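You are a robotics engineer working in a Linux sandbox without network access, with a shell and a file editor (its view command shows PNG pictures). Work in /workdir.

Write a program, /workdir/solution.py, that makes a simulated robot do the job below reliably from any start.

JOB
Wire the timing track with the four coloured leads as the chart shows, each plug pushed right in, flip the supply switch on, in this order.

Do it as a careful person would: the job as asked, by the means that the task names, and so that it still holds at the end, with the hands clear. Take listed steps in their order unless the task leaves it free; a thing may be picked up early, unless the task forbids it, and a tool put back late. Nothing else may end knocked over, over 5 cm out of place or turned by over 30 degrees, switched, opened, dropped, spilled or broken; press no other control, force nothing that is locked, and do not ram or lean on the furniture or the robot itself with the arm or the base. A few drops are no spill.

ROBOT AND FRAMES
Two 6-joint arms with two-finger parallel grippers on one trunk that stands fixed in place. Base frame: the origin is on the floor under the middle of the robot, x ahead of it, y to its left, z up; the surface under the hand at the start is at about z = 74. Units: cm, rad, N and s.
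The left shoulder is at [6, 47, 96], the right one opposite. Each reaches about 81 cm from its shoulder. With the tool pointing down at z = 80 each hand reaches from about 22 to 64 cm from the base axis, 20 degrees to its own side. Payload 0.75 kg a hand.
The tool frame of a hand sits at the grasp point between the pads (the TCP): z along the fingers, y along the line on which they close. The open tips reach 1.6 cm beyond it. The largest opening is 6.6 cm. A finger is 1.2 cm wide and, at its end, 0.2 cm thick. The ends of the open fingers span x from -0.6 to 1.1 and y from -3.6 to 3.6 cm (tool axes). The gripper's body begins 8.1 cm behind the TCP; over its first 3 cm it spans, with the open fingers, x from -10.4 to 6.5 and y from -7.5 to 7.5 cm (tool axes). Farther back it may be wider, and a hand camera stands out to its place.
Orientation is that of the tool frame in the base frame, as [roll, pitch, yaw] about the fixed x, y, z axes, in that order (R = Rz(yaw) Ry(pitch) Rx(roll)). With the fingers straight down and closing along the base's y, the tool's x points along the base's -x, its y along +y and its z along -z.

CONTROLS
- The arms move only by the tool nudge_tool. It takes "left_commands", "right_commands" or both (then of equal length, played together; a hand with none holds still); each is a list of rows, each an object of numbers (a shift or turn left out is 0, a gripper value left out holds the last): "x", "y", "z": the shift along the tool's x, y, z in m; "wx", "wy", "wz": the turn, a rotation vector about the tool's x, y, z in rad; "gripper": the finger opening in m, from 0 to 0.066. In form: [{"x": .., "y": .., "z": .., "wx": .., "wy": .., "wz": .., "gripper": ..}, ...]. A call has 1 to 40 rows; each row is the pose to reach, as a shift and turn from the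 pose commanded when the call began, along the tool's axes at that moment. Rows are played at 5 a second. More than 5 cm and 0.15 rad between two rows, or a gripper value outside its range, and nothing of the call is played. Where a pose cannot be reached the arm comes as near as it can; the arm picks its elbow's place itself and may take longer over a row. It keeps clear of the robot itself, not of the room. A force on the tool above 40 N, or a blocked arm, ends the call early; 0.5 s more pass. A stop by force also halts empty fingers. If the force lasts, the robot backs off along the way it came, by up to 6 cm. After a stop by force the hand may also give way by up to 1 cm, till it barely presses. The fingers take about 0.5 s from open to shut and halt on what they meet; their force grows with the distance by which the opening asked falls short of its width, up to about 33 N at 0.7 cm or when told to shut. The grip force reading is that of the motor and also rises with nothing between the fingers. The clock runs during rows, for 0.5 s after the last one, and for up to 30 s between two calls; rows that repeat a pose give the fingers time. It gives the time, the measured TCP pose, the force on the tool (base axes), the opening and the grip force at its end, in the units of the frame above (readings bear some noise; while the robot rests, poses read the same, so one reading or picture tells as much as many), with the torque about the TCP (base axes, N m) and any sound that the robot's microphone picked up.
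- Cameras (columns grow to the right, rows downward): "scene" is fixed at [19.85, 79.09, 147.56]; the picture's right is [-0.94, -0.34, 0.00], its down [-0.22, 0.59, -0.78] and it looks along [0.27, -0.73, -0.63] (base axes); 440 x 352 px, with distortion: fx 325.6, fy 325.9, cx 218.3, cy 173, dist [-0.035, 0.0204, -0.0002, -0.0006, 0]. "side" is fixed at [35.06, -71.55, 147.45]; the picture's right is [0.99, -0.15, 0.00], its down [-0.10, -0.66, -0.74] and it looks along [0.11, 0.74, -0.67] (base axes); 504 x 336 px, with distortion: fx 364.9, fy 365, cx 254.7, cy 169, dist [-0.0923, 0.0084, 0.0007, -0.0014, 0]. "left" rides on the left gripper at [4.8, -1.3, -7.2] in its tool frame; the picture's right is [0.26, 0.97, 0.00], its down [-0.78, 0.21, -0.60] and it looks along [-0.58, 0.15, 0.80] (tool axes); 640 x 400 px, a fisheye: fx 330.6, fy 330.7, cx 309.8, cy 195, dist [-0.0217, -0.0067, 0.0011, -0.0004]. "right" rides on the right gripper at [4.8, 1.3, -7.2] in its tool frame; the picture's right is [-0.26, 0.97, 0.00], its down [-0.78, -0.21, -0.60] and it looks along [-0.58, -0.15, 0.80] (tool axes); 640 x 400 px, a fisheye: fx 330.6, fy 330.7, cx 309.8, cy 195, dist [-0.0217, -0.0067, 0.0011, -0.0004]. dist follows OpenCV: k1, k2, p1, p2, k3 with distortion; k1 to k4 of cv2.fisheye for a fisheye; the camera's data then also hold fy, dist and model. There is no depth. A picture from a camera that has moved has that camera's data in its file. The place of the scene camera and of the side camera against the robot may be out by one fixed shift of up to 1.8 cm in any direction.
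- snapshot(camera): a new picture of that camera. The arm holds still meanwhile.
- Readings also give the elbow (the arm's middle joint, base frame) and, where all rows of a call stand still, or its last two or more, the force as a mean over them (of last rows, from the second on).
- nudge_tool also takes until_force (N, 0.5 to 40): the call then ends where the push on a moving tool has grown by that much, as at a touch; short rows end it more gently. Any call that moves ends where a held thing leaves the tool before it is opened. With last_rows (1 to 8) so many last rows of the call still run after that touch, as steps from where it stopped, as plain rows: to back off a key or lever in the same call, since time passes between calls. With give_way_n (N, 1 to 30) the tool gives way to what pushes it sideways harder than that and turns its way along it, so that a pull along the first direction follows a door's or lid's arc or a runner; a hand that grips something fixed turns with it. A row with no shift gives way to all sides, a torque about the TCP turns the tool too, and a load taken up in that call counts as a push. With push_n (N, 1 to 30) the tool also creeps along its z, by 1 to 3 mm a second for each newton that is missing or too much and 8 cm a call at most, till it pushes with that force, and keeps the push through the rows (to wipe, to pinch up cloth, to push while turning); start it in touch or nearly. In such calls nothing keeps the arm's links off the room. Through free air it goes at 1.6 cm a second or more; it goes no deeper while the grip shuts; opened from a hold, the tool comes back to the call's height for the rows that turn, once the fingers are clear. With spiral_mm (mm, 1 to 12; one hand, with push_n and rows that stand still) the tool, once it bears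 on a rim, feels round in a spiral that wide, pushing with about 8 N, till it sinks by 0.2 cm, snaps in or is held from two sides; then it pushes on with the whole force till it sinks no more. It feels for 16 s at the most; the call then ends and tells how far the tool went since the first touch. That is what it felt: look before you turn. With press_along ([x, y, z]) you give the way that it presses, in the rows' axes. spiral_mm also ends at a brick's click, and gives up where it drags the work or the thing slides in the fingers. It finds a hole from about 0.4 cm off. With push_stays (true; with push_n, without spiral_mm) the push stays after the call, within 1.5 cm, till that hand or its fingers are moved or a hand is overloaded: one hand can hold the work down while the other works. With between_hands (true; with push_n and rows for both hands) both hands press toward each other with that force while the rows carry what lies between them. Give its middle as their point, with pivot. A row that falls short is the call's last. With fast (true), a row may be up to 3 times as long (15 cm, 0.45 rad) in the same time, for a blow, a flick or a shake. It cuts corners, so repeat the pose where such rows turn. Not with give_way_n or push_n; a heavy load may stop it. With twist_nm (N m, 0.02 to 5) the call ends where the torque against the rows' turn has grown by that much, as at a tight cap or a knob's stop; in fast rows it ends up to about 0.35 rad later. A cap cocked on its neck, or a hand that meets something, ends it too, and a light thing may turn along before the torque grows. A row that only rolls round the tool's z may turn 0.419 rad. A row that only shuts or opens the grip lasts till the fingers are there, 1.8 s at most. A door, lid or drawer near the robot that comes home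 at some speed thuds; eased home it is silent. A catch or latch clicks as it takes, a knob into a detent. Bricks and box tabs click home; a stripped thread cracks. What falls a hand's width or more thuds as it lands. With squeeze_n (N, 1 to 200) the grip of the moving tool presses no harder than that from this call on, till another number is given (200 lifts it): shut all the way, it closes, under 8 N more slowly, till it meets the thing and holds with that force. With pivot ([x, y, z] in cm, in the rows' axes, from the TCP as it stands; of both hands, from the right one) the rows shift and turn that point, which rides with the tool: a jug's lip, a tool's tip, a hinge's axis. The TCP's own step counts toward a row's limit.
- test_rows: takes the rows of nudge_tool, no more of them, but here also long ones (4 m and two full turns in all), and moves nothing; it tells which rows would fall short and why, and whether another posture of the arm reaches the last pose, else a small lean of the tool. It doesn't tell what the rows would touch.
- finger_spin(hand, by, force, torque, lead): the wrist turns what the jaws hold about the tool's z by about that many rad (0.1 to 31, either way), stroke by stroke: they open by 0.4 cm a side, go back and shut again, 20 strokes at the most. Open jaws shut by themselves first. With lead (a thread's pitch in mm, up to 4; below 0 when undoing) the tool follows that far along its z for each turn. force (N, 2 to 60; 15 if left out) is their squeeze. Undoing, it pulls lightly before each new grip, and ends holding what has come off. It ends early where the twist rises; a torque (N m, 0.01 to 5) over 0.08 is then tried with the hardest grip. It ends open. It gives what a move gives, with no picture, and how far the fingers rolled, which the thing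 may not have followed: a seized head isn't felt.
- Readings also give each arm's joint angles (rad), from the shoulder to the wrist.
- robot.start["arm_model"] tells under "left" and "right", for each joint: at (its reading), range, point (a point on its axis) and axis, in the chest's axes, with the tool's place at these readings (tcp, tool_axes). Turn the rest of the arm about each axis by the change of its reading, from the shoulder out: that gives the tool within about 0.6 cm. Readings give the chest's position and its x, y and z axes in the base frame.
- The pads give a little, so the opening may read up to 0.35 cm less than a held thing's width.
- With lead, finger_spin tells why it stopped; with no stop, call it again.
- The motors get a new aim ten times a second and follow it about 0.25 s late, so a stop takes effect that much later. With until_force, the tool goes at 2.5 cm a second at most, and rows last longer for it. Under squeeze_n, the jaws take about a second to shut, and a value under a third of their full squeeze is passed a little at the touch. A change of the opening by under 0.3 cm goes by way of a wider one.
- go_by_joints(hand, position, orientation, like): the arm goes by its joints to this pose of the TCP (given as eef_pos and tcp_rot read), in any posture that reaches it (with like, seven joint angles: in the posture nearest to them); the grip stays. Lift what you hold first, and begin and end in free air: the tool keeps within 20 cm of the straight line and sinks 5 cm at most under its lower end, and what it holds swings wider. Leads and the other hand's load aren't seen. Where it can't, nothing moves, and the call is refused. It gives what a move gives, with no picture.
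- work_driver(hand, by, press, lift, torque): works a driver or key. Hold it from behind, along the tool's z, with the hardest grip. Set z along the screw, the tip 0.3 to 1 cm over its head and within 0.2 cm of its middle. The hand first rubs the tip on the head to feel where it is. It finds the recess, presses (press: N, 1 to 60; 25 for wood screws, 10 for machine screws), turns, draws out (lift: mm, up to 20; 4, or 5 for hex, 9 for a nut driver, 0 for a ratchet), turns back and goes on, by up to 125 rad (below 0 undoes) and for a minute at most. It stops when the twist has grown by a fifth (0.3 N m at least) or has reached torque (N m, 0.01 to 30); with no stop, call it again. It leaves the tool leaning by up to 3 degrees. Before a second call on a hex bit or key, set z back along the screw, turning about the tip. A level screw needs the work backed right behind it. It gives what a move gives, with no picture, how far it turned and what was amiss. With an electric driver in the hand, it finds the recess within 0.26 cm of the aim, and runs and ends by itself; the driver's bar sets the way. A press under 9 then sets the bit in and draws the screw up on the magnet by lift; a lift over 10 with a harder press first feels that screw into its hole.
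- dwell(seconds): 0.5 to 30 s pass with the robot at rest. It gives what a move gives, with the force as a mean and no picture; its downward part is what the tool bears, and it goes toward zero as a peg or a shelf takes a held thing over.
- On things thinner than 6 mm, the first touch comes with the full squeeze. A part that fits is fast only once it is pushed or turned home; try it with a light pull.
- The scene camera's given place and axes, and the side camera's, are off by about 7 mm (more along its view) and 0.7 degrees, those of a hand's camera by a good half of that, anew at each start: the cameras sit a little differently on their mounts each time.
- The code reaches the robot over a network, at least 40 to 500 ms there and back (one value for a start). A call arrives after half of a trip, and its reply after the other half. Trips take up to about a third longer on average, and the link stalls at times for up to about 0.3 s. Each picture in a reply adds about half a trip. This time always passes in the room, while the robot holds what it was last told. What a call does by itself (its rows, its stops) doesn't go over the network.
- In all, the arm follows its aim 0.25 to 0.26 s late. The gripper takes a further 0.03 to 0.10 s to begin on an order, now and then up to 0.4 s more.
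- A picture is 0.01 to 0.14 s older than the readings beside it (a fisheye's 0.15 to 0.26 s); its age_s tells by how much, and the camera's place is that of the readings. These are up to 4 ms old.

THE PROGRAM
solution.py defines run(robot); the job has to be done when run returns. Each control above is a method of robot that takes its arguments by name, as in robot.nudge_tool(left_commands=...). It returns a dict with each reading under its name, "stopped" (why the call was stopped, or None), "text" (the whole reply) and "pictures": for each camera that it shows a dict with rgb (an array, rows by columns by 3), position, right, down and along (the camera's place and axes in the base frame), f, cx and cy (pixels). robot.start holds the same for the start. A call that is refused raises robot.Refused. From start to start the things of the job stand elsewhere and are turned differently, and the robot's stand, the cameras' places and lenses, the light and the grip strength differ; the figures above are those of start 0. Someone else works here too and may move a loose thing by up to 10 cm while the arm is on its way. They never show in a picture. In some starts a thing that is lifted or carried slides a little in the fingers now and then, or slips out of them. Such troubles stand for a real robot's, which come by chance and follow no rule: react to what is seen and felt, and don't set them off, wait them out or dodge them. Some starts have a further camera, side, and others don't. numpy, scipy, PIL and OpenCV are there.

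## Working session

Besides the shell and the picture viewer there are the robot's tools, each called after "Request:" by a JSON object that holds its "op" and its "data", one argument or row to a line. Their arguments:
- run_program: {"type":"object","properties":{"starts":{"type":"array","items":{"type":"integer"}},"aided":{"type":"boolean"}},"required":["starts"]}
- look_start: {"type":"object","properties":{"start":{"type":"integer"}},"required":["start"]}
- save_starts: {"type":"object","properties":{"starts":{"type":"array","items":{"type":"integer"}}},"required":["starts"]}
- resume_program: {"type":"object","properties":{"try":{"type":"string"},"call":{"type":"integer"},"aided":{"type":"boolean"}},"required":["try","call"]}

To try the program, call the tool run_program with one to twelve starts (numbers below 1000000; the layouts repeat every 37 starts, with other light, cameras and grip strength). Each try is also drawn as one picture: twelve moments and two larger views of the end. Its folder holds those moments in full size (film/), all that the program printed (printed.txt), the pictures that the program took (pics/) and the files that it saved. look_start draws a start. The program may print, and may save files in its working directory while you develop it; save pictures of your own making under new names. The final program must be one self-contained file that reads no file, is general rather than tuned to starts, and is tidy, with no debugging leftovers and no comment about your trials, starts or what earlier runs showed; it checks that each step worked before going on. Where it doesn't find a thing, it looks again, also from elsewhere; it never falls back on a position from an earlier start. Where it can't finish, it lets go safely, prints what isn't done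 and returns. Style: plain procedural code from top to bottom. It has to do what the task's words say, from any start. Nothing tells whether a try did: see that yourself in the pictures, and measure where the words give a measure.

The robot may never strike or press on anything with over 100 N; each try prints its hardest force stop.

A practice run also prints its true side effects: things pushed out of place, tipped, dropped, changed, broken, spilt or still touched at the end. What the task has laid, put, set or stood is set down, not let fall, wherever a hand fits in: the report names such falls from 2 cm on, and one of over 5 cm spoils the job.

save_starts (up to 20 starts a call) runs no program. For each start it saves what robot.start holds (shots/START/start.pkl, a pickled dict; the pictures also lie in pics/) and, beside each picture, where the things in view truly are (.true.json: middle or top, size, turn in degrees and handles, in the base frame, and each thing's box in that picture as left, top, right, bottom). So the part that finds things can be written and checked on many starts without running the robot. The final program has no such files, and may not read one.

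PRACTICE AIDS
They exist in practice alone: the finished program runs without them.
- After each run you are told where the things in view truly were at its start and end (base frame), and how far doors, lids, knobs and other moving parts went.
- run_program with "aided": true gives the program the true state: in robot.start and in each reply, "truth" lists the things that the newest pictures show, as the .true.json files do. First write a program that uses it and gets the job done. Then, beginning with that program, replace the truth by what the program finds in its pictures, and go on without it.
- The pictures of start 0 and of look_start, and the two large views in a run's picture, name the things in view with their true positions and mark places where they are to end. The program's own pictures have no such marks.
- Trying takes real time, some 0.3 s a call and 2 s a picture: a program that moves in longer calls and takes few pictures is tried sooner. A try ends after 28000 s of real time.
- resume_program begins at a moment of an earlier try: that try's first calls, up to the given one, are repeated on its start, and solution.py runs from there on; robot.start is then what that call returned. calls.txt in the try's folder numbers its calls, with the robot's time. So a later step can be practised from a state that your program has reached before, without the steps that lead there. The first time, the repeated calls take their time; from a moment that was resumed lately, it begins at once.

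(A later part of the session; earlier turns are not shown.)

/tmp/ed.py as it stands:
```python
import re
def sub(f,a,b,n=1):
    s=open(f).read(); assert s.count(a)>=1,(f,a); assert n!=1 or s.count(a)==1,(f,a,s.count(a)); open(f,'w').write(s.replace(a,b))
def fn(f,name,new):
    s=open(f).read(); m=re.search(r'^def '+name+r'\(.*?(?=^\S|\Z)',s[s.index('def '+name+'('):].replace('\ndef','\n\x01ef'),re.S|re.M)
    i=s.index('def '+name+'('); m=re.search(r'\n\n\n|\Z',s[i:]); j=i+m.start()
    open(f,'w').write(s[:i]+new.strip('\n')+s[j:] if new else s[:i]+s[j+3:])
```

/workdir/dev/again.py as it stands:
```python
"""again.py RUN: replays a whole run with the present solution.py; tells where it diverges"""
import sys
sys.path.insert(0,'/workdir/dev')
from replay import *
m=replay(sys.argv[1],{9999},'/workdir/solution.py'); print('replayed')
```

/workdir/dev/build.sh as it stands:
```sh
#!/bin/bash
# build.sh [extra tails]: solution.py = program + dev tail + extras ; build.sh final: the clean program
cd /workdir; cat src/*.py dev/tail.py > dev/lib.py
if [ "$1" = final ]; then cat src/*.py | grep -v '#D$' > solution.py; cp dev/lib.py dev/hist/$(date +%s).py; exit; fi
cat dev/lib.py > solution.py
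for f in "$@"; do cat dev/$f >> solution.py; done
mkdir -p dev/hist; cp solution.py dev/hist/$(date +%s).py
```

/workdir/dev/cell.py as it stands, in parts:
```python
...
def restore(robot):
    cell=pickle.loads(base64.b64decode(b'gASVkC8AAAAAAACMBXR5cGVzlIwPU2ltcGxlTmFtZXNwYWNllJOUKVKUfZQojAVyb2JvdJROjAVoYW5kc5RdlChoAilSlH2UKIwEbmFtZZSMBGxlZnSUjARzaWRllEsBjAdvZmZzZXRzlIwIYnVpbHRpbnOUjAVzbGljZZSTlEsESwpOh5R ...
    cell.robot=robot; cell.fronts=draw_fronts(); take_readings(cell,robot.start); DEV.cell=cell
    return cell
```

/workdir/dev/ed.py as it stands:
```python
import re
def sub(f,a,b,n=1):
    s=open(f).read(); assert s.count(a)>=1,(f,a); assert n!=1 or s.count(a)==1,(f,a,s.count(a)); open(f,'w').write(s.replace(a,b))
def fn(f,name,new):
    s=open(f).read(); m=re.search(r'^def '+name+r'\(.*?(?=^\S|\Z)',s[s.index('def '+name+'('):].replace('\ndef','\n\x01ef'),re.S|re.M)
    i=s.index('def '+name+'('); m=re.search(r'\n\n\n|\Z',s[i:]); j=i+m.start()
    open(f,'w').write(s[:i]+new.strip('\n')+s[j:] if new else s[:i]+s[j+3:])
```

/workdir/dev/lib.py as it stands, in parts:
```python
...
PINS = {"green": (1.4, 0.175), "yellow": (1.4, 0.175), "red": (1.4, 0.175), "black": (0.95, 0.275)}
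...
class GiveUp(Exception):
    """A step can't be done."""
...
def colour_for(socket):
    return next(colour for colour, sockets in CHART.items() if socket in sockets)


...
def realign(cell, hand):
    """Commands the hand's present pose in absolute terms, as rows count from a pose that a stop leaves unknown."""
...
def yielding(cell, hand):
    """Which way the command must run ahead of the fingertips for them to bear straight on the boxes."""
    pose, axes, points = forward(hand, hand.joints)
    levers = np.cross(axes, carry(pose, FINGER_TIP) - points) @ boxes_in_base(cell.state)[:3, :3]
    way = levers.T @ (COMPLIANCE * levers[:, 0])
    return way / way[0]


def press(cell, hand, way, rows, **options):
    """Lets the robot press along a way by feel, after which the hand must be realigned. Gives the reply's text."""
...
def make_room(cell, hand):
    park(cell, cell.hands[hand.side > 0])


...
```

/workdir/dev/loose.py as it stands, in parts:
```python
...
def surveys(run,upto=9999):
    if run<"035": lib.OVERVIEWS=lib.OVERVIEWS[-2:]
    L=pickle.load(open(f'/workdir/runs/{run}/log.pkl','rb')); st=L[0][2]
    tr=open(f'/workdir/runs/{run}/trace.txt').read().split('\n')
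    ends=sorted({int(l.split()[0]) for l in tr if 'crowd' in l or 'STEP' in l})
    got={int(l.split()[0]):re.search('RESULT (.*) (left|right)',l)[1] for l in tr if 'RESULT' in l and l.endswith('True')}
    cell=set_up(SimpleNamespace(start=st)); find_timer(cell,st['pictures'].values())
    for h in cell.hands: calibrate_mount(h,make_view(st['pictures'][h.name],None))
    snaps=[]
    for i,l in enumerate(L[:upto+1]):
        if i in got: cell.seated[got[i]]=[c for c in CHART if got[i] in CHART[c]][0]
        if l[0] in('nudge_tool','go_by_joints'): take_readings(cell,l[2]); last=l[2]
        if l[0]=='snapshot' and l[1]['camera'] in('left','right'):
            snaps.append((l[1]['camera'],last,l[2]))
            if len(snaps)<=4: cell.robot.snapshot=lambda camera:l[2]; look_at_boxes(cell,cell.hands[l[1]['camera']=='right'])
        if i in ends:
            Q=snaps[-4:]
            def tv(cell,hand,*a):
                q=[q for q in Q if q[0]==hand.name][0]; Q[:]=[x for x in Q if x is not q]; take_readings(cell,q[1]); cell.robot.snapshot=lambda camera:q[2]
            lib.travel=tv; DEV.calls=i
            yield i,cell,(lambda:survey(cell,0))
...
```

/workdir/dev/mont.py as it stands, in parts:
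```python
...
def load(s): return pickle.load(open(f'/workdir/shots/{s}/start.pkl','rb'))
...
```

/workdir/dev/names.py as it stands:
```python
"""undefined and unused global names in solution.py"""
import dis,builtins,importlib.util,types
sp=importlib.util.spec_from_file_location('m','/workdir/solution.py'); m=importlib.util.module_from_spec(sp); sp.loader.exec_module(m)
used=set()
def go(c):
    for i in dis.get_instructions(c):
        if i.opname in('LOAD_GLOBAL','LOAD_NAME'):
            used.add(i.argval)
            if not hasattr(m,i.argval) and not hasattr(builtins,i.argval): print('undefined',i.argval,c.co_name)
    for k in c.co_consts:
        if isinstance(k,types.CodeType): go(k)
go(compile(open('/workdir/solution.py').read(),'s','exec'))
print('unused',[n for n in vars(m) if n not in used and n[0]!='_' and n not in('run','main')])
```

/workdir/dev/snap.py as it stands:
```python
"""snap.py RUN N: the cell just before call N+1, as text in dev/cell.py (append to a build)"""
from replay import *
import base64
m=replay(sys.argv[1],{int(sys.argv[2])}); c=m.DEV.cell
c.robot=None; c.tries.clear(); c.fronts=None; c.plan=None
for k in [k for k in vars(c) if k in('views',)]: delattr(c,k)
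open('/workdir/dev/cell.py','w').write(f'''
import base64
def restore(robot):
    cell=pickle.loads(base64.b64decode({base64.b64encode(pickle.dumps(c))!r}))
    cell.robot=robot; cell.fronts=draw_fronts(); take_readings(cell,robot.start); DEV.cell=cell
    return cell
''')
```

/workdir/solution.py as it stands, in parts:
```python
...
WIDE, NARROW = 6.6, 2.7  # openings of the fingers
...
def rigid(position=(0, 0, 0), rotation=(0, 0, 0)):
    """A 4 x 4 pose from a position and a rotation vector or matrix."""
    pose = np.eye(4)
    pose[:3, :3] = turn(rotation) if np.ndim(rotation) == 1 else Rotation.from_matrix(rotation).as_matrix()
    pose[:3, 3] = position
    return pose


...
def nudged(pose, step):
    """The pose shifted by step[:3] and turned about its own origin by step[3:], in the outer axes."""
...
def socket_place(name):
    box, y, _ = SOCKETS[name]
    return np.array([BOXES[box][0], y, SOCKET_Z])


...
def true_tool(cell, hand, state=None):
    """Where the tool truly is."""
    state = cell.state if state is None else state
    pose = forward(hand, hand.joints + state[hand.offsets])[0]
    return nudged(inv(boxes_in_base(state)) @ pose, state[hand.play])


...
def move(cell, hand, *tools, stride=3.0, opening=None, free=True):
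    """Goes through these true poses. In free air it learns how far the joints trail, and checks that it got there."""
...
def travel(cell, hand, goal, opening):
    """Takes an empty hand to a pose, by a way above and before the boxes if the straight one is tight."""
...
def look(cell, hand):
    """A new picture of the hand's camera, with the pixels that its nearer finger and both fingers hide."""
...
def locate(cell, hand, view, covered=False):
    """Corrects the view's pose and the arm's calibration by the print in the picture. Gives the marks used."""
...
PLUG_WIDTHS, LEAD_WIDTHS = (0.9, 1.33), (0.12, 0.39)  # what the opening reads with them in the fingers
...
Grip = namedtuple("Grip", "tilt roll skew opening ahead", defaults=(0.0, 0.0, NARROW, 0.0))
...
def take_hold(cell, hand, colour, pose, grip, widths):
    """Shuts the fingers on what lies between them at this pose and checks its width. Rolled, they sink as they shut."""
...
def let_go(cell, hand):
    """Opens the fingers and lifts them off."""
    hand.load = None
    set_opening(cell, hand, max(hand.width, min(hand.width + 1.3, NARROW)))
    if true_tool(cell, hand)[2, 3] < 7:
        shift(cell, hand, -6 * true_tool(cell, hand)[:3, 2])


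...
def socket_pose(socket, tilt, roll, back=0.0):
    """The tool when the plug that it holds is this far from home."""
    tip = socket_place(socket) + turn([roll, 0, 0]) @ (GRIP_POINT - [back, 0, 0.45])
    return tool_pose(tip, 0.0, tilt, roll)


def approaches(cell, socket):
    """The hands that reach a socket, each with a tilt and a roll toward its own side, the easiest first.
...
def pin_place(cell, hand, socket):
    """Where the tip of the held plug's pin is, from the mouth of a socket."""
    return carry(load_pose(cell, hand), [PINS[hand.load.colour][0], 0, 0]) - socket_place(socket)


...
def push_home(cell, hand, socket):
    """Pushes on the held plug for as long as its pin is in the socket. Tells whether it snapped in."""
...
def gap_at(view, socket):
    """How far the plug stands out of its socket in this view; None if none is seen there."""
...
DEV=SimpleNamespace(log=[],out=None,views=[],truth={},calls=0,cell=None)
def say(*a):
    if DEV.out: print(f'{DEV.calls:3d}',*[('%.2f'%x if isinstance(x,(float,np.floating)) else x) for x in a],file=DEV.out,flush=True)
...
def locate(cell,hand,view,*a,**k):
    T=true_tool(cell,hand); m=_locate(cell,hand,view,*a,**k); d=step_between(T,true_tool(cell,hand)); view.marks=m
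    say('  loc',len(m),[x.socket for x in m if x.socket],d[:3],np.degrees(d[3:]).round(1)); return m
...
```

```bash
cd /workdir/dev
cat > x8.py <<'E'
def tru():
    r=[l[2] for l in DEV.log if l[0]=='snapshot'][-1]; T=r.get('truth'); T=T['things'] if isinstance(T,dict) else T
    return [(t['centre'],t['yaw'],t['tilt']) for t in T if t['name']=='black plug' and t['centre'][1]<-6]
def main(robot):
    cell=restore(robot); socket='DC OUT'; hand,tilt,roll=approaches(cell,socket)[0]
    def see():
        travel(cell, hand, socket_pose(socket, tilt, roll, 1.0) @ rigid([0, 0, -6]), 4.0); view=look(cell,hand); locate(cell,hand,view); g=gap_at(view,socket); say('X see',g,tru()); return g
    def grab(gap):
        tool = socket_pose(socket, tilt, roll, gap)
        move(cell, hand, tool @ rigid([0, 0, -3]), tool, stride=1.0, opening=NARROW, free=False)
        take_hold(cell, hand, 'black', rigid(socket_place(socket) - [gap, 0, 0]), Grip(tilt), PLUG_WIDTHS)
    def note(what,text=''):
        look(cell,hand); say('X',what,pin_place(cell,hand,socket),hand.force.round(),tru(),[l for l in text.split('\n') if 'heard' in l])
    grab(see()); note('held'); say('X snap',push_home(cell,hand,socket)); note('pushed'); let_go(cell,hand)
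    grab(see()); note('held'); T=true_tool(cell,hand)
    d=0
    for i in range(14):
        d-=.15; t=move(cell,hand,nudged(T,[d,0,0]),free=False); note('pull %.2f'%d,t)
        if 'pop' in t or pin_place(cell,hand,socket)[0]<.4: break
    for i in range(22):
        d+=.15; t=move(cell,hand,nudged(T,[d,0,0]),free=False); note('push %.2f'%d,t)
        if d>1.2: break
    let_go(cell,hand); see()
E
python3 snap.py 040_start325 492 >/dev/null; ./build.sh cell.py x8.py; python3 -c "import ast;ast.parse(open('../solution.py').read())"
```

```text
(no output)
```

Request:
{"op": "resume_program", "data": {
  "try": "040_start325",
  "call": 492,
  "aided": true
}}

```text
start 325: the program ran to its end; ended at 922 s after 66 calls; force stops 0; side effects: none; picture: runs/041_start325/film.png
truly, at the start (base frame, cm): yellow lead middle [21.2, 7.4, 74.2]; yellow plug middle [20.6, 32.6, 74.6], turned 1.0 degrees; yellow plug middle [21.9, -17.8, 74.6], turned 2.0 degrees; black lead middle [40.3, -4.1, 74.2]; black plug middle [43.9, 20.6, 74.6], turned -7.0 degrees; black plug middle [37.6, -29.0, 74.6], turned -8.0 degrees; red lead middle [45.3, 8.0, 74.2]; red plug middle [43.3, 33.2, 74.6], turned 4.0 degrees; red plug middle [47.0, -17.2, 74.6], turned 4.0 degrees; green lead middle [40.8, -0.5, 74.3]; green plug middle [38.2, 24.2, 74.6], turned 2.0 degrees; green plug middle [43.2, -25.3, 74.6], turned -2.0 degrees; supply switch middle [54.1, -13.0, 81.5], turned to -12.0 degrees (shut -12.0, open 12.0)
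truly, at the end (base frame, cm): yellow lead middle [37.0, 18.0, 76.0]; yellow plug middle [50.2, 26.5, 78.0], turned -90.0 degrees; yellow plug middle [48.7, 5.7, 78.0], turned -92.0 degrees; black lead middle [37.2, -3.0, 75.7]; black plug middle [48.5, 0.8, 78.1], turned -93.0 degrees; black plug middle [48.5, -13.0, 78.0], turned 92.0 degrees; red lead middle [41.0, -9.3, 76.3]; red plug middle [48.7, 10.4, 78.0], turned 88.0 degrees; red plug middle [50.1, -27.5, 78.0], turned 90.0 degrees; green lead middle [37.5, 26.1, 76.3]; green plug middle [50.2, 38.0, 78.0], turned -90.0 degrees; green plug middle [48.6, 15.2, 78.0], turned -90.0 degrees; supply switch middle [54.1, -13.0, 81.5], turned to -12.0 degrees (shut -12.0, open 12.0); playmat middle [53.5, -43.3, 76.0], its own corners [[46.8, -34.4, 74.5], [45.2, -51.7, 74.5], [57.9, -49.3, 74.5], [58.9, -34.4, 74.5]], 27% lying open; mat tray middle [53.5, -43.5, 75.7], turned -90.0 degrees; wiring chart middle [82.5, -3.4, 87.3], turned -89.0 degrees
truly, parts that move: supply switch turns from -12 (shut) to 12 (open) degrees: -12 at the start, -12 to -12 on the way, -12 at the end
```

```bash
cd /workdir; dev/build.sh; dev/tr 041_start325 0 99 ' X |push_n'
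```

```text
 2 X see 0.18 [([48.3, -12.9, 77.9], 93.0, 91)]
 5 X held [0.71 -0.09 -0.01] [1. 2. -0.] [([48.3, -13.0, 77.9], 93.0, 91)] []
 6 mv r 3 tip [-1.67 -0.09 3.67] yaw 2 err [0.56 -0.26 0.07] F [-16. 4. 0.] w 1.10 {'push_n': 12, 'spiral_mm': 1} ['the right tool went since the first touch: [0.47, -0.11, 0.01]']
 7 mv r 3 tip [-1.02 -0.2 3.84] yaw 4 err [1.23 -0.4 0.25] F [-14. 14. -3.] w 1.09 {'push_n': 16, 'spiral_mm': 1} ['the right tool went since the first touch: [0.65, -0.11, 0.17]']
 8 X snap False
 9 X pushed [1.75 0.03 0.01] [3. 3. 0.] [([48.5, -13.1, 78.1], 88.0, 88)] []
 13 X see 0.01 [([48.5, -13.1, 78.0], 90.0, 89)]
 16 X held [0.96 0.03 0.02] [1. 1. -1.] [([48.5, -12.9, 78.0], 88.0, 89)] []
 18 X pull -0.15 [0.96 0.03 0.03] [11. 11. -4.] [([48.5, -13.0, 78.0], 88.0, 90)] []
 20 X pull -0.30 [0.94 0.02 0.04] [13. 11. -7.] [([48.5, -13.0, 78.0], 88.0, 90)] []
 22 X pull -0.45 [0.93 -0. 0.05] [15. 10. -7.] [([48.5, -13.0, 78.0], 89.0, 90)] []
 24 X pull -0.60 [0.92 -0.02 0.07] [16. 11. -8.] [([48.5, -13.0, 78.0], 89.0, 90)] []
 26 X pull -0.75 [0.85 -0.02 0.1] [15. 13. -8.] [([48.4, -13.0, 78.0], 89.0, 90)] []
 28 X pull -0.90 [0.65 -0.02 0.1] [17. 14. -8.] [([48.2, -13.0, 78.0], 89.0, 89)] []
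 30 X pull -1.05 [0.1 -0.01 0.07] [9. 8. -3.] [([47.6, -13.0, 78.0], 87.0, 89)] ['heard: pop']
 32 X push -0.90 [-0.01 0. 0.01] [7. 6. 0.] [([47.5, -13.0, 78.0], 87.0, 89)] []
 34 X push -0.75 [0.14 -0.02 0.06] [-9. -6. 3.] [([47.7, -13.0, 78.0], 87.0, 89)] []
 36 X push -0.60 [0.23 -0.02 0.04] [-9. -10. 5.] [([47.8, -13.0, 78.0], 87.0, 89)] []
 38 X push -0.45 [0.31 -0. 0.03] [-12. -10. 5.] [([47.8, -13.0, 78.0], 87.0, 89)] []
 40 X push -0.30 [0.33 -0.01 0.04] [-10. -6. 7.] [([47.9, -13.0, 78.0], 87.0, 89)] []
 42 X push -0.15 [0.4 0. 0.04] [-14. -10. 5.] [([47.9, -13.0, 78.0], 87.0, 89)] []
 44 X push 0.00 [0.47 -0. 0.05] [-16. -13. 7.] [([48.0, -13.0, 78.1], 86.0, 89)] []
 46 X push 0.15 [0.52 0. 0.01] [-14. -11. 8.] [([48.1, -13.0, 78.1], 86.0, 88)] []
 48 X push 0.30 [0.57 -0. -0.] [-15. -11. 8.] [([48.1, -13.0, 78.1], 86.0, 89)] []
 50 X push 0.45 [0.61 0.04 -0.07] [-19. -15. 8.] [([48.2, -12.9, 78.0], 90.0, 90)] []
 52 X push 0.60 [0.93 0.04 -0.06] [-18. -13. 7.] [([48.5, -12.9, 78.0], 90.0, 90)] ['heard: snap']
 54 X push 0.75 [1. 0.03 -0.05] [-15. -12. 6.] [([48.5, -12.9, 78.0], 90.0, 90)] []
 56 X push 0.90 [1.01 0.02 -0.07] [-18. -14. 9.] [([48.5, -12.9, 78.0], 90.0, 90)] []
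 58 X push 1.05 [1.02 0.04 -0.08] [-22. -16. 9.] [([48.5, -12.9, 78.0], 91.0, 91)] []
 60 X push 1.20 [1.02 0.03 -0.1] [-22. -16. 10.] [([48.5, -12.9, 78.0], 91.0, 91)] []
 62 X push 1.35 [1.02 0.04 -0.13] [-25. -18. 10.] [([48.5, -12.9, 78.0], 92.0, 91)] []
 66 X see 0.01 [([48.5, -13.0, 78.0], 92.0, 91)]
```

```bash
cd /workdir; dev/tr 040_start307 190 205; echo; dev/tr 040_start329 112 140 | grep -v -E 'loc|match|sight'; python3 - <<'E'
import pickle
for r,n in (('040_start307',199),('039_start291',40)):
    L=pickle.load(open(f'/workdir/runs/{r}/log.pkl','rb'))
    print(L[n-1][2]['t'],L[n][2]['text'][:700].replace('\n',' | ')); print(L[n][2]['stopped']); del L
E
```

```text
190 mv l 5 tip [-27.27 38.25 0.57] yaw 90 err [0.02 -0.01 -0.] F [2. -3. -0.] w 1.16 
191 mv l 29 tip [-5.56 13.6 5.67] yaw 19 err [0.22 0.04 0.56] F [-8. 12. 3.] w 1.16 
192 loc 16 [] [0.23 0. -0.09] [0.5 -0.1 0.4]
192 load [1.01 0.05 -2.78] ypr [0.3 33.5 -16.6] 0.88 at [-3.39 13.55 5.38] ypr [0.5 0.4 -48.4]
193 mv l 5 tip [-4.13 13.7 4.58] yaw 19 err [-0.13 -0.17 0.38] F [-8. 12. 3.] w 1.16 
194 loc 15 [] [0.02 -0.02 0.01] [0. 0. -0.1]
194 load [1.23 -0.05 -2.63] ypr [-2.4 24.4 -24.6] 0.72 at [-2.07 13.66 4.66] ypr [2.6 -9.1 -55.8]
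195 mv l 7 tip [-3.29 13.87 4.48] yaw 15 err [-0.1 -0.05 0.22] F [-10. 13. 2.] w 1.16 
195 line [-0. -0.05 0.24]
196 mv l 7 tip [-3.26 13.84 4.35] yaw 15 err [-0.1 -0.11 0.24] F [-11. 12. 3.] w 1.16 
196 line [-0. -0.08 0.11]
197 mv l 8 tip [-2.31 13.98 4.33] yaw 15 err [0.86 -0.01 0.25] F [-14. 14. 4.] w 1.15 {'push_n': 5} 
198 mv l 3 tip [-1.85 14.07 4.29] yaw 10 err [1.36 -0.1 0.35] F [-10. 13. 1.] w 1.07 {'push_n': 12, 'spiral_mm': 1} stopped in row 3 (left hand): it sank and bears again, or is held from two
199 mv l 3 tip [-1.55 13.83 3.8] yaw 6 err [1.72 -0.49 -0.02] F [-7. 8. 1.] w 1.08 {'push_n': 16, 'spiral_mm': 1} stopped in row 3 (left hand): the force on the tool passed its limit at 40 N
200 mv l 0 tip [-1.56 13.86 3.81] yaw 6 err [1.7 -0.46 -0.01] F [-5. 6. -3.] w 1.08 BY JOINTS 
200 RESULT DC IN left [-0.3 -0.08 0.11] [0.66 0.02 0.07] [1.32 -0.44 -0.71] True
201 mv l 5 tip [-1.56 13.89 3.82] yaw 6 err [0. 0.03 0.01] F [5. -7. -4.] w 2.38 
202 mv l 5 tip [-3.28 16.63 9.49] yaw 6 err [-0.04 -0.14 0.65] F [13. -15. -4.] w 2.38 
203 mv l 13 tip [-14.49 57.14 28.97] yaw -15 err [-0.06 0.04 0.06] F [7. -5. 2.] w 6.57 
204 mv r 10 tip [-5.05 13.88 9.21] yaw -0 err [-0.19 0.08 0.02] F [-8. -9. 1.] w 3.98 
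205 loc 23 [] [0.03 0.03 -0.04] [-0.1 -0.1 -0.1]
205 gap DC IN 0.01 0.83 0.99

112 plug red [-21.09 -10.97 0.59] ypr [-99.3 0.2 9.4] 1.20 crowd 0.00
112 plug yellow [-28.73 -5.5 0.59] ypr [-90.5 0. 5.4] 1.20 crowd 0.00
112 plug yellow [-27.93 47.21 0.59] ypr [89.7 0. 1.5] 1.20 crowd 0.00
112 plug black [-14.7 43.1 0.59] ypr [90.9 0.1 -3.6] 1.13 crowd 0.13
112 plug green [-13.94 7.59 0.59] ypr [-84.7 0.1 0.9] 1.03 crowd 0.20
112 STEP 1 plug_in left [0.35 0. 0. 2.7 0.] 1 -0.0
113 mv r 7 tip [-13.17 -20.89 29.09] yaw 15 err [0.01 -0.07 0.06] F [2. 2. 3.] w 6.59 
114 mv l 16 tip [-14.25 12.49 6.52] yaw -85 err [0.14 -0.04 0.04] F [-6. 8. 2.] w 2.69 
116 mv l 4 tip [-13.89 9.37 1.98] yaw -88 err [0.12 0.24 -0.] F [-6. 10. 5.] w 2.69 
118 mv l 5 tip [-13.57 8.64 0.52] yaw -88 err [0.37 -0.37 0.57] F [-2. 2. 6.] w 2.70 
119 miss [0.42 0.31 0.35]
120 mv l 5 tip [-13.61 8.58 0.57] yaw -88 err [-0.04 -0.06 0.06] F [-1. 2. 1.] w 1.10 
121 mv l 30 tip [-5.84 28.41 5.08] yaw 0 err [-0.1 0.13 -0.01] F [-7. 6. 1.] w 1.10 ['heard: pop']
122 load [0.81 0.01 -2.06] ypr [0. 22.1 0.8] 0.71 at [-4.42 28.52 5.] ypr [0.1 1.9 0.8]
123 mv l 5 tip [-3.9 28.11 3.98] yaw -0 err [-0. -0.06 -0.02] F [-7. 5. 1.] w 1.10 
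124 load [0.8 0. -2.04] ypr [-0. 22.1 1.2] 0.71 at [-2.53 28.12 4.01] ypr [-0.1 0.1 0.9]
125 mv l 6 tip [-3.16 28.07 3.94] yaw 0 err [-0.19 -0.12 -0.03] F [-8. 6. 2.] w 1.10 
125 line [-0. -0.13 -0.03]
126 mv l 8 tip [-2.29 28.26 3.93] yaw -0 err [0.72 0.08 -0.05] F [-11. 7. 2.] w 1.10 {'push_n': 5} 
127 mv l 3 tip [-1.3 28.28 3.99] yaw -2 err [1.79 0.17 -0.01] F [3. -4. 3.] w 1.10 {'push_n': 12, 'spiral_mm': 1} stopped in row 3 (left hand): it sank and bears again, or is held from two s
128 mv l 0 tip [-1.3 28.28 3.99] yaw -2 err [1.79 0.17 -0.01] F [-1. -1. 0.] w 1.10 BY JOINTS 
128 RESULT 1 left [-0.39 -0.13 -0.03] [0.49 0.04 -0.07] [1.47 -0.02 -0.12] True
129 mv l 5 tip [-1.3 28.27 4.01] yaw -2 err [0. -0.01 0.01] F [1. -2. -1.] w 2.38 
130 mv l 5 tip [-3.21 28.54 9.59] yaw -2 err [0.03 0.19 -0.1] F [7. -6. -4.] w 2.38 
131 mv l 7 tip [-3.32 51.04 9.32] yaw -0 err [0.02 0.07 0.11] F [8. -4. -4.] w 3.98 
132 gap START -0.06 1.00 0.99
133 mv l 7 tip [-13.88 47.47 28.88] yaw -15 err [-0.11 0.19 -0.07] F [1. 0. -4.] w 6.60 
134 mv r 9 tip [-4.72 -0.2 9.36] yaw -0 err [0.15 -0.2 0.18] F [-7. -8. 1.] w 4.02 
135 gap DC OUT -0.43 0.07 0.12
136 mv r 2 tip [-4.67 -2.12 9.24] yaw -1 err [0.19 -0.12 0.05] F [8. 8. -3.] w 4.02 
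137 gap DC OUT -0.14 0.12 0.14
138 mv r 2 tip [-4.92 0.93 9.15] yaw -0 err [-0.05 -0.07 -0.04] F [-7. -8. 1.] w 4.02 
139 gap DC OUT -0.01 0.06 0.12
140 mv r 9 tip [-13.29 -20.68 28.82] yaw 15 err [-0.07 0.04 -0.08] F [-0. 1. -5.] w 6.60 
382.5 t: 388.0 | left_eef_pos: [49.11, -7.81, 79.52] | left_tcp_rot: [-2.573, 0.176, -2.96] | left_contact_force: [-6.6, 8.2, 1.4] | left_mean force: [-18.07, 15.08, 4.4] | left_wrist_torque: [-0.09, -0.08, -0.02] | left_gripper_width: 1.08 | left_finger_force: 32.7 | left_joint angles: [0.864, 1.138, 0.0, 0.672, 0.208, 0.764, 0.883] | left_elbow: [25.35, 24.21, 103.22] | right_eef_pos: [36.16, -33.54, 104.6] | right_tcp_rot: [3.094, -0.012, -2.904] | right_contact_force: [-1.4, -0.2, 0.5] | right_mean force: [-1.05, -0.03, 0.04] | right_wrist_torque: [0.0, 0.02, -0.02] | right_gripper_width: 6.58 | right_finger_force: 0.0 | right_joint angles: [0.389, -0.093, 0.0, 1.726, 0.049, 1.513, 0.15] | right_elbow: [8.81, -45.77, 126.34] | lef
stopped in row 3 (left hand): the force on the tool passed its limit at 40 N (the readings are from after the stop); the commanded pose is now the measured one
55.3 t: 60.7 | left_eef_pos: [49.69, 38.2, 79.29] | left_tcp_rot: [-3.136, 0.225, -3.129] | left_contact_force: [-5.0, 0.8, 4.4] | left_mean force: [-18.17, 1.32, 2.33] | left_wrist_torque: [0.01, -1.72, 0.08] | left_gripper_width: 1.1 | left_finger_force: 22.9 | left_joint angles: [0.22, 0.475, 0.0, 1.881, -0.086, 0.569, 0.297] | left_elbow: [24.51, 42.92, 120.08] | right_eef_pos: [36.55, -34.0, 104.6] | right_tcp_rot: [-3.129, 0.005, -2.859] | right_contact_force: [-0.2, -0.1, -0.3] | right_mean force: [2.22, 1.46, 0.3] | right_wrist_torque: [0.06, -0.09, -0.06] | right_gripper_width: 6.61 | right_finger_force: 0.1 | right_joint angles: [0.41, -0.091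, 0.0, 1.724, -0.012, 1.506, 0.129] | right_elbow: [8.94, -45.72, 126.53] | left jo
stopped in row 3 (left hand): the force on the tool passed its limit at 40 N (the readings are from after the stop); the commanded pose is now the measured one
```

```bash
cd /workdir/src; python3 - <<'E'
import sys; sys.path.insert(0,'/workdir/dev')
from ed import *
fn('f_work.py','push_home','''def push_home(cell, hand, socket):
    """Pushes on the held plug for as long as its pin is on its way into the socket. Tells whether it snapped in."""
    snapped, length = False, PINS[hand.load.colour][0]
    for force in (12, 16):
        depth, *aside = pin_place(cell, hand, socket)
        if not snapped and 0.2 * length < depth < length + 0.1 and norm(aside) < 0.2 + 0.1 * depth:
            snapped = "snap" in press(cell, hand, yielding(cell, hand) * [1, 0.45, 0.3], 3, push_n=force, spiral_mm=1)
    realign(cell, hand)
    return snapped
''')
fn('f_work.py','check_socket','''def push_again(cell, hand, socket, tilt, roll, gap):
    """Grips a plug that stands out of its socket, and pushes it home."""
    tool = socket_pose(socket, tilt, roll, gap)
    move(cell, hand, tool @ rigid([0, 0, -3]), tool, stride=1.0, opening=NARROW, free=False)
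    take_hold(cell, hand, colour_for(socket), rigid(socket_place(socket) - [gap, 0, 0]), Grip(tilt), PLUG_WIDTHS)
    push_home(cell, hand, socket)
    let_go(cell, hand)


def check_socket(cell, socket):
    """Looks whether a socket's plug is right in, and pushes it again if it seems to stand out at all."""
    ways = approaches(cell, socket)
    if not ways:
        raise GiveUp(f"no hand reaches {socket}")
    (hand, tilt, roll), empty, allowed = ways[0], cell.popped, 0.07
    make_room(cell, hand)
    for aside in (0, 2, -1, 0):
        above = nudged(socket_pose(socket, tilt, roll, 1.0) @ rigid([0, 0, -6]), [0, hand.side * aside, 0])
        travel(cell, hand, above, 4.0)
        view = look(cell, hand)
        empty |= any(mark.socket == socket for mark in locate(cell, hand, view))
        gap = gap_at(view, socket)
        if gap is not None and -0.27 < gap < allowed:
            cell.seated[socket] = colour_for(socket)
            return
        if gap is not None and gap > 0:
            push_again(cell, hand, socket, tilt, roll, gap)
            empty, allowed = empty or gap > 0.4, min(allowed + 0.08, 0.27)
    if empty:
        cell.seated.pop(socket, None)
''')
E
cd ..; dev/build.sh; python3 dev/names.py; python3 dev/again.py 040_start325 | tail -3; tail -5 /tmp/trace.txt | cut -c1-150
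```

```text
unused []
diverged at 494
replayed
492   loc 19 [] [ 0.08 -0.   -0.03] [ 0.1 -0.1  0.1]
492 gap DC OUT 0.15 0.94 0.98
493   mv r 8 tip [ -3.47 -14.54   9.29] yaw -0 err [ -1.37 -14.59   5.81] F [ 8.  6. -4.] w 3.95   
494 END real 48 cpu 48 sim 825.80
494 state [ 49.62 -13.29  74.12  -0.  ] [-0.5 -0.1 -0.3  2.2  0.8 -1.6] [-0.1 -0.2  0.1 -0.6  1.3  1.3] [ 5.55 -1.36 -8.01] [ 4.9   1.49 -7.54]
```

```bash
cd /workdir; cat runs/0{24,31,34,39,40}_*/trace.txt | grep -o -E "SETBACK.*|heard: [a-z ,]*|stopped in row [0-9]+ \((left|right) hand\): .{0,40}" | sed -E 's/row [0-9]+ \((left|right) hand\)//; s/left|right//' | cut -c1-110 | sort | uniq -c | sort -rn
```

```text
    425 heard: snap
    422 stopped in : it sank and bears again, or is held from
     52 heard: click
     12 stopped in : the force on the tool passed its limit a
      6 SETBACK the lead doesn't lie as it did
      5 SETBACK the  fingers don't hold just what they should
      3 heard: pop
      2 SETBACK the plug sits badly in the fingers
      2 SETBACK the  hand is held back
      1 stopped in : the held thing  the tool; the comman
      1 heard: thud, thud
      1 heard: thud
      1 SETBACK the plug doesn't go into DC OUT
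      1 SETBACK the  hand was stopped: stopped in : the held thing left the tool; the commanded pose is now the measur
      1 SETBACK the  hand was stopped: stopped in : the force on the tool passed its limit at 40 N (the readings are f
      1 SETBACK no hand reaches DC IN
```

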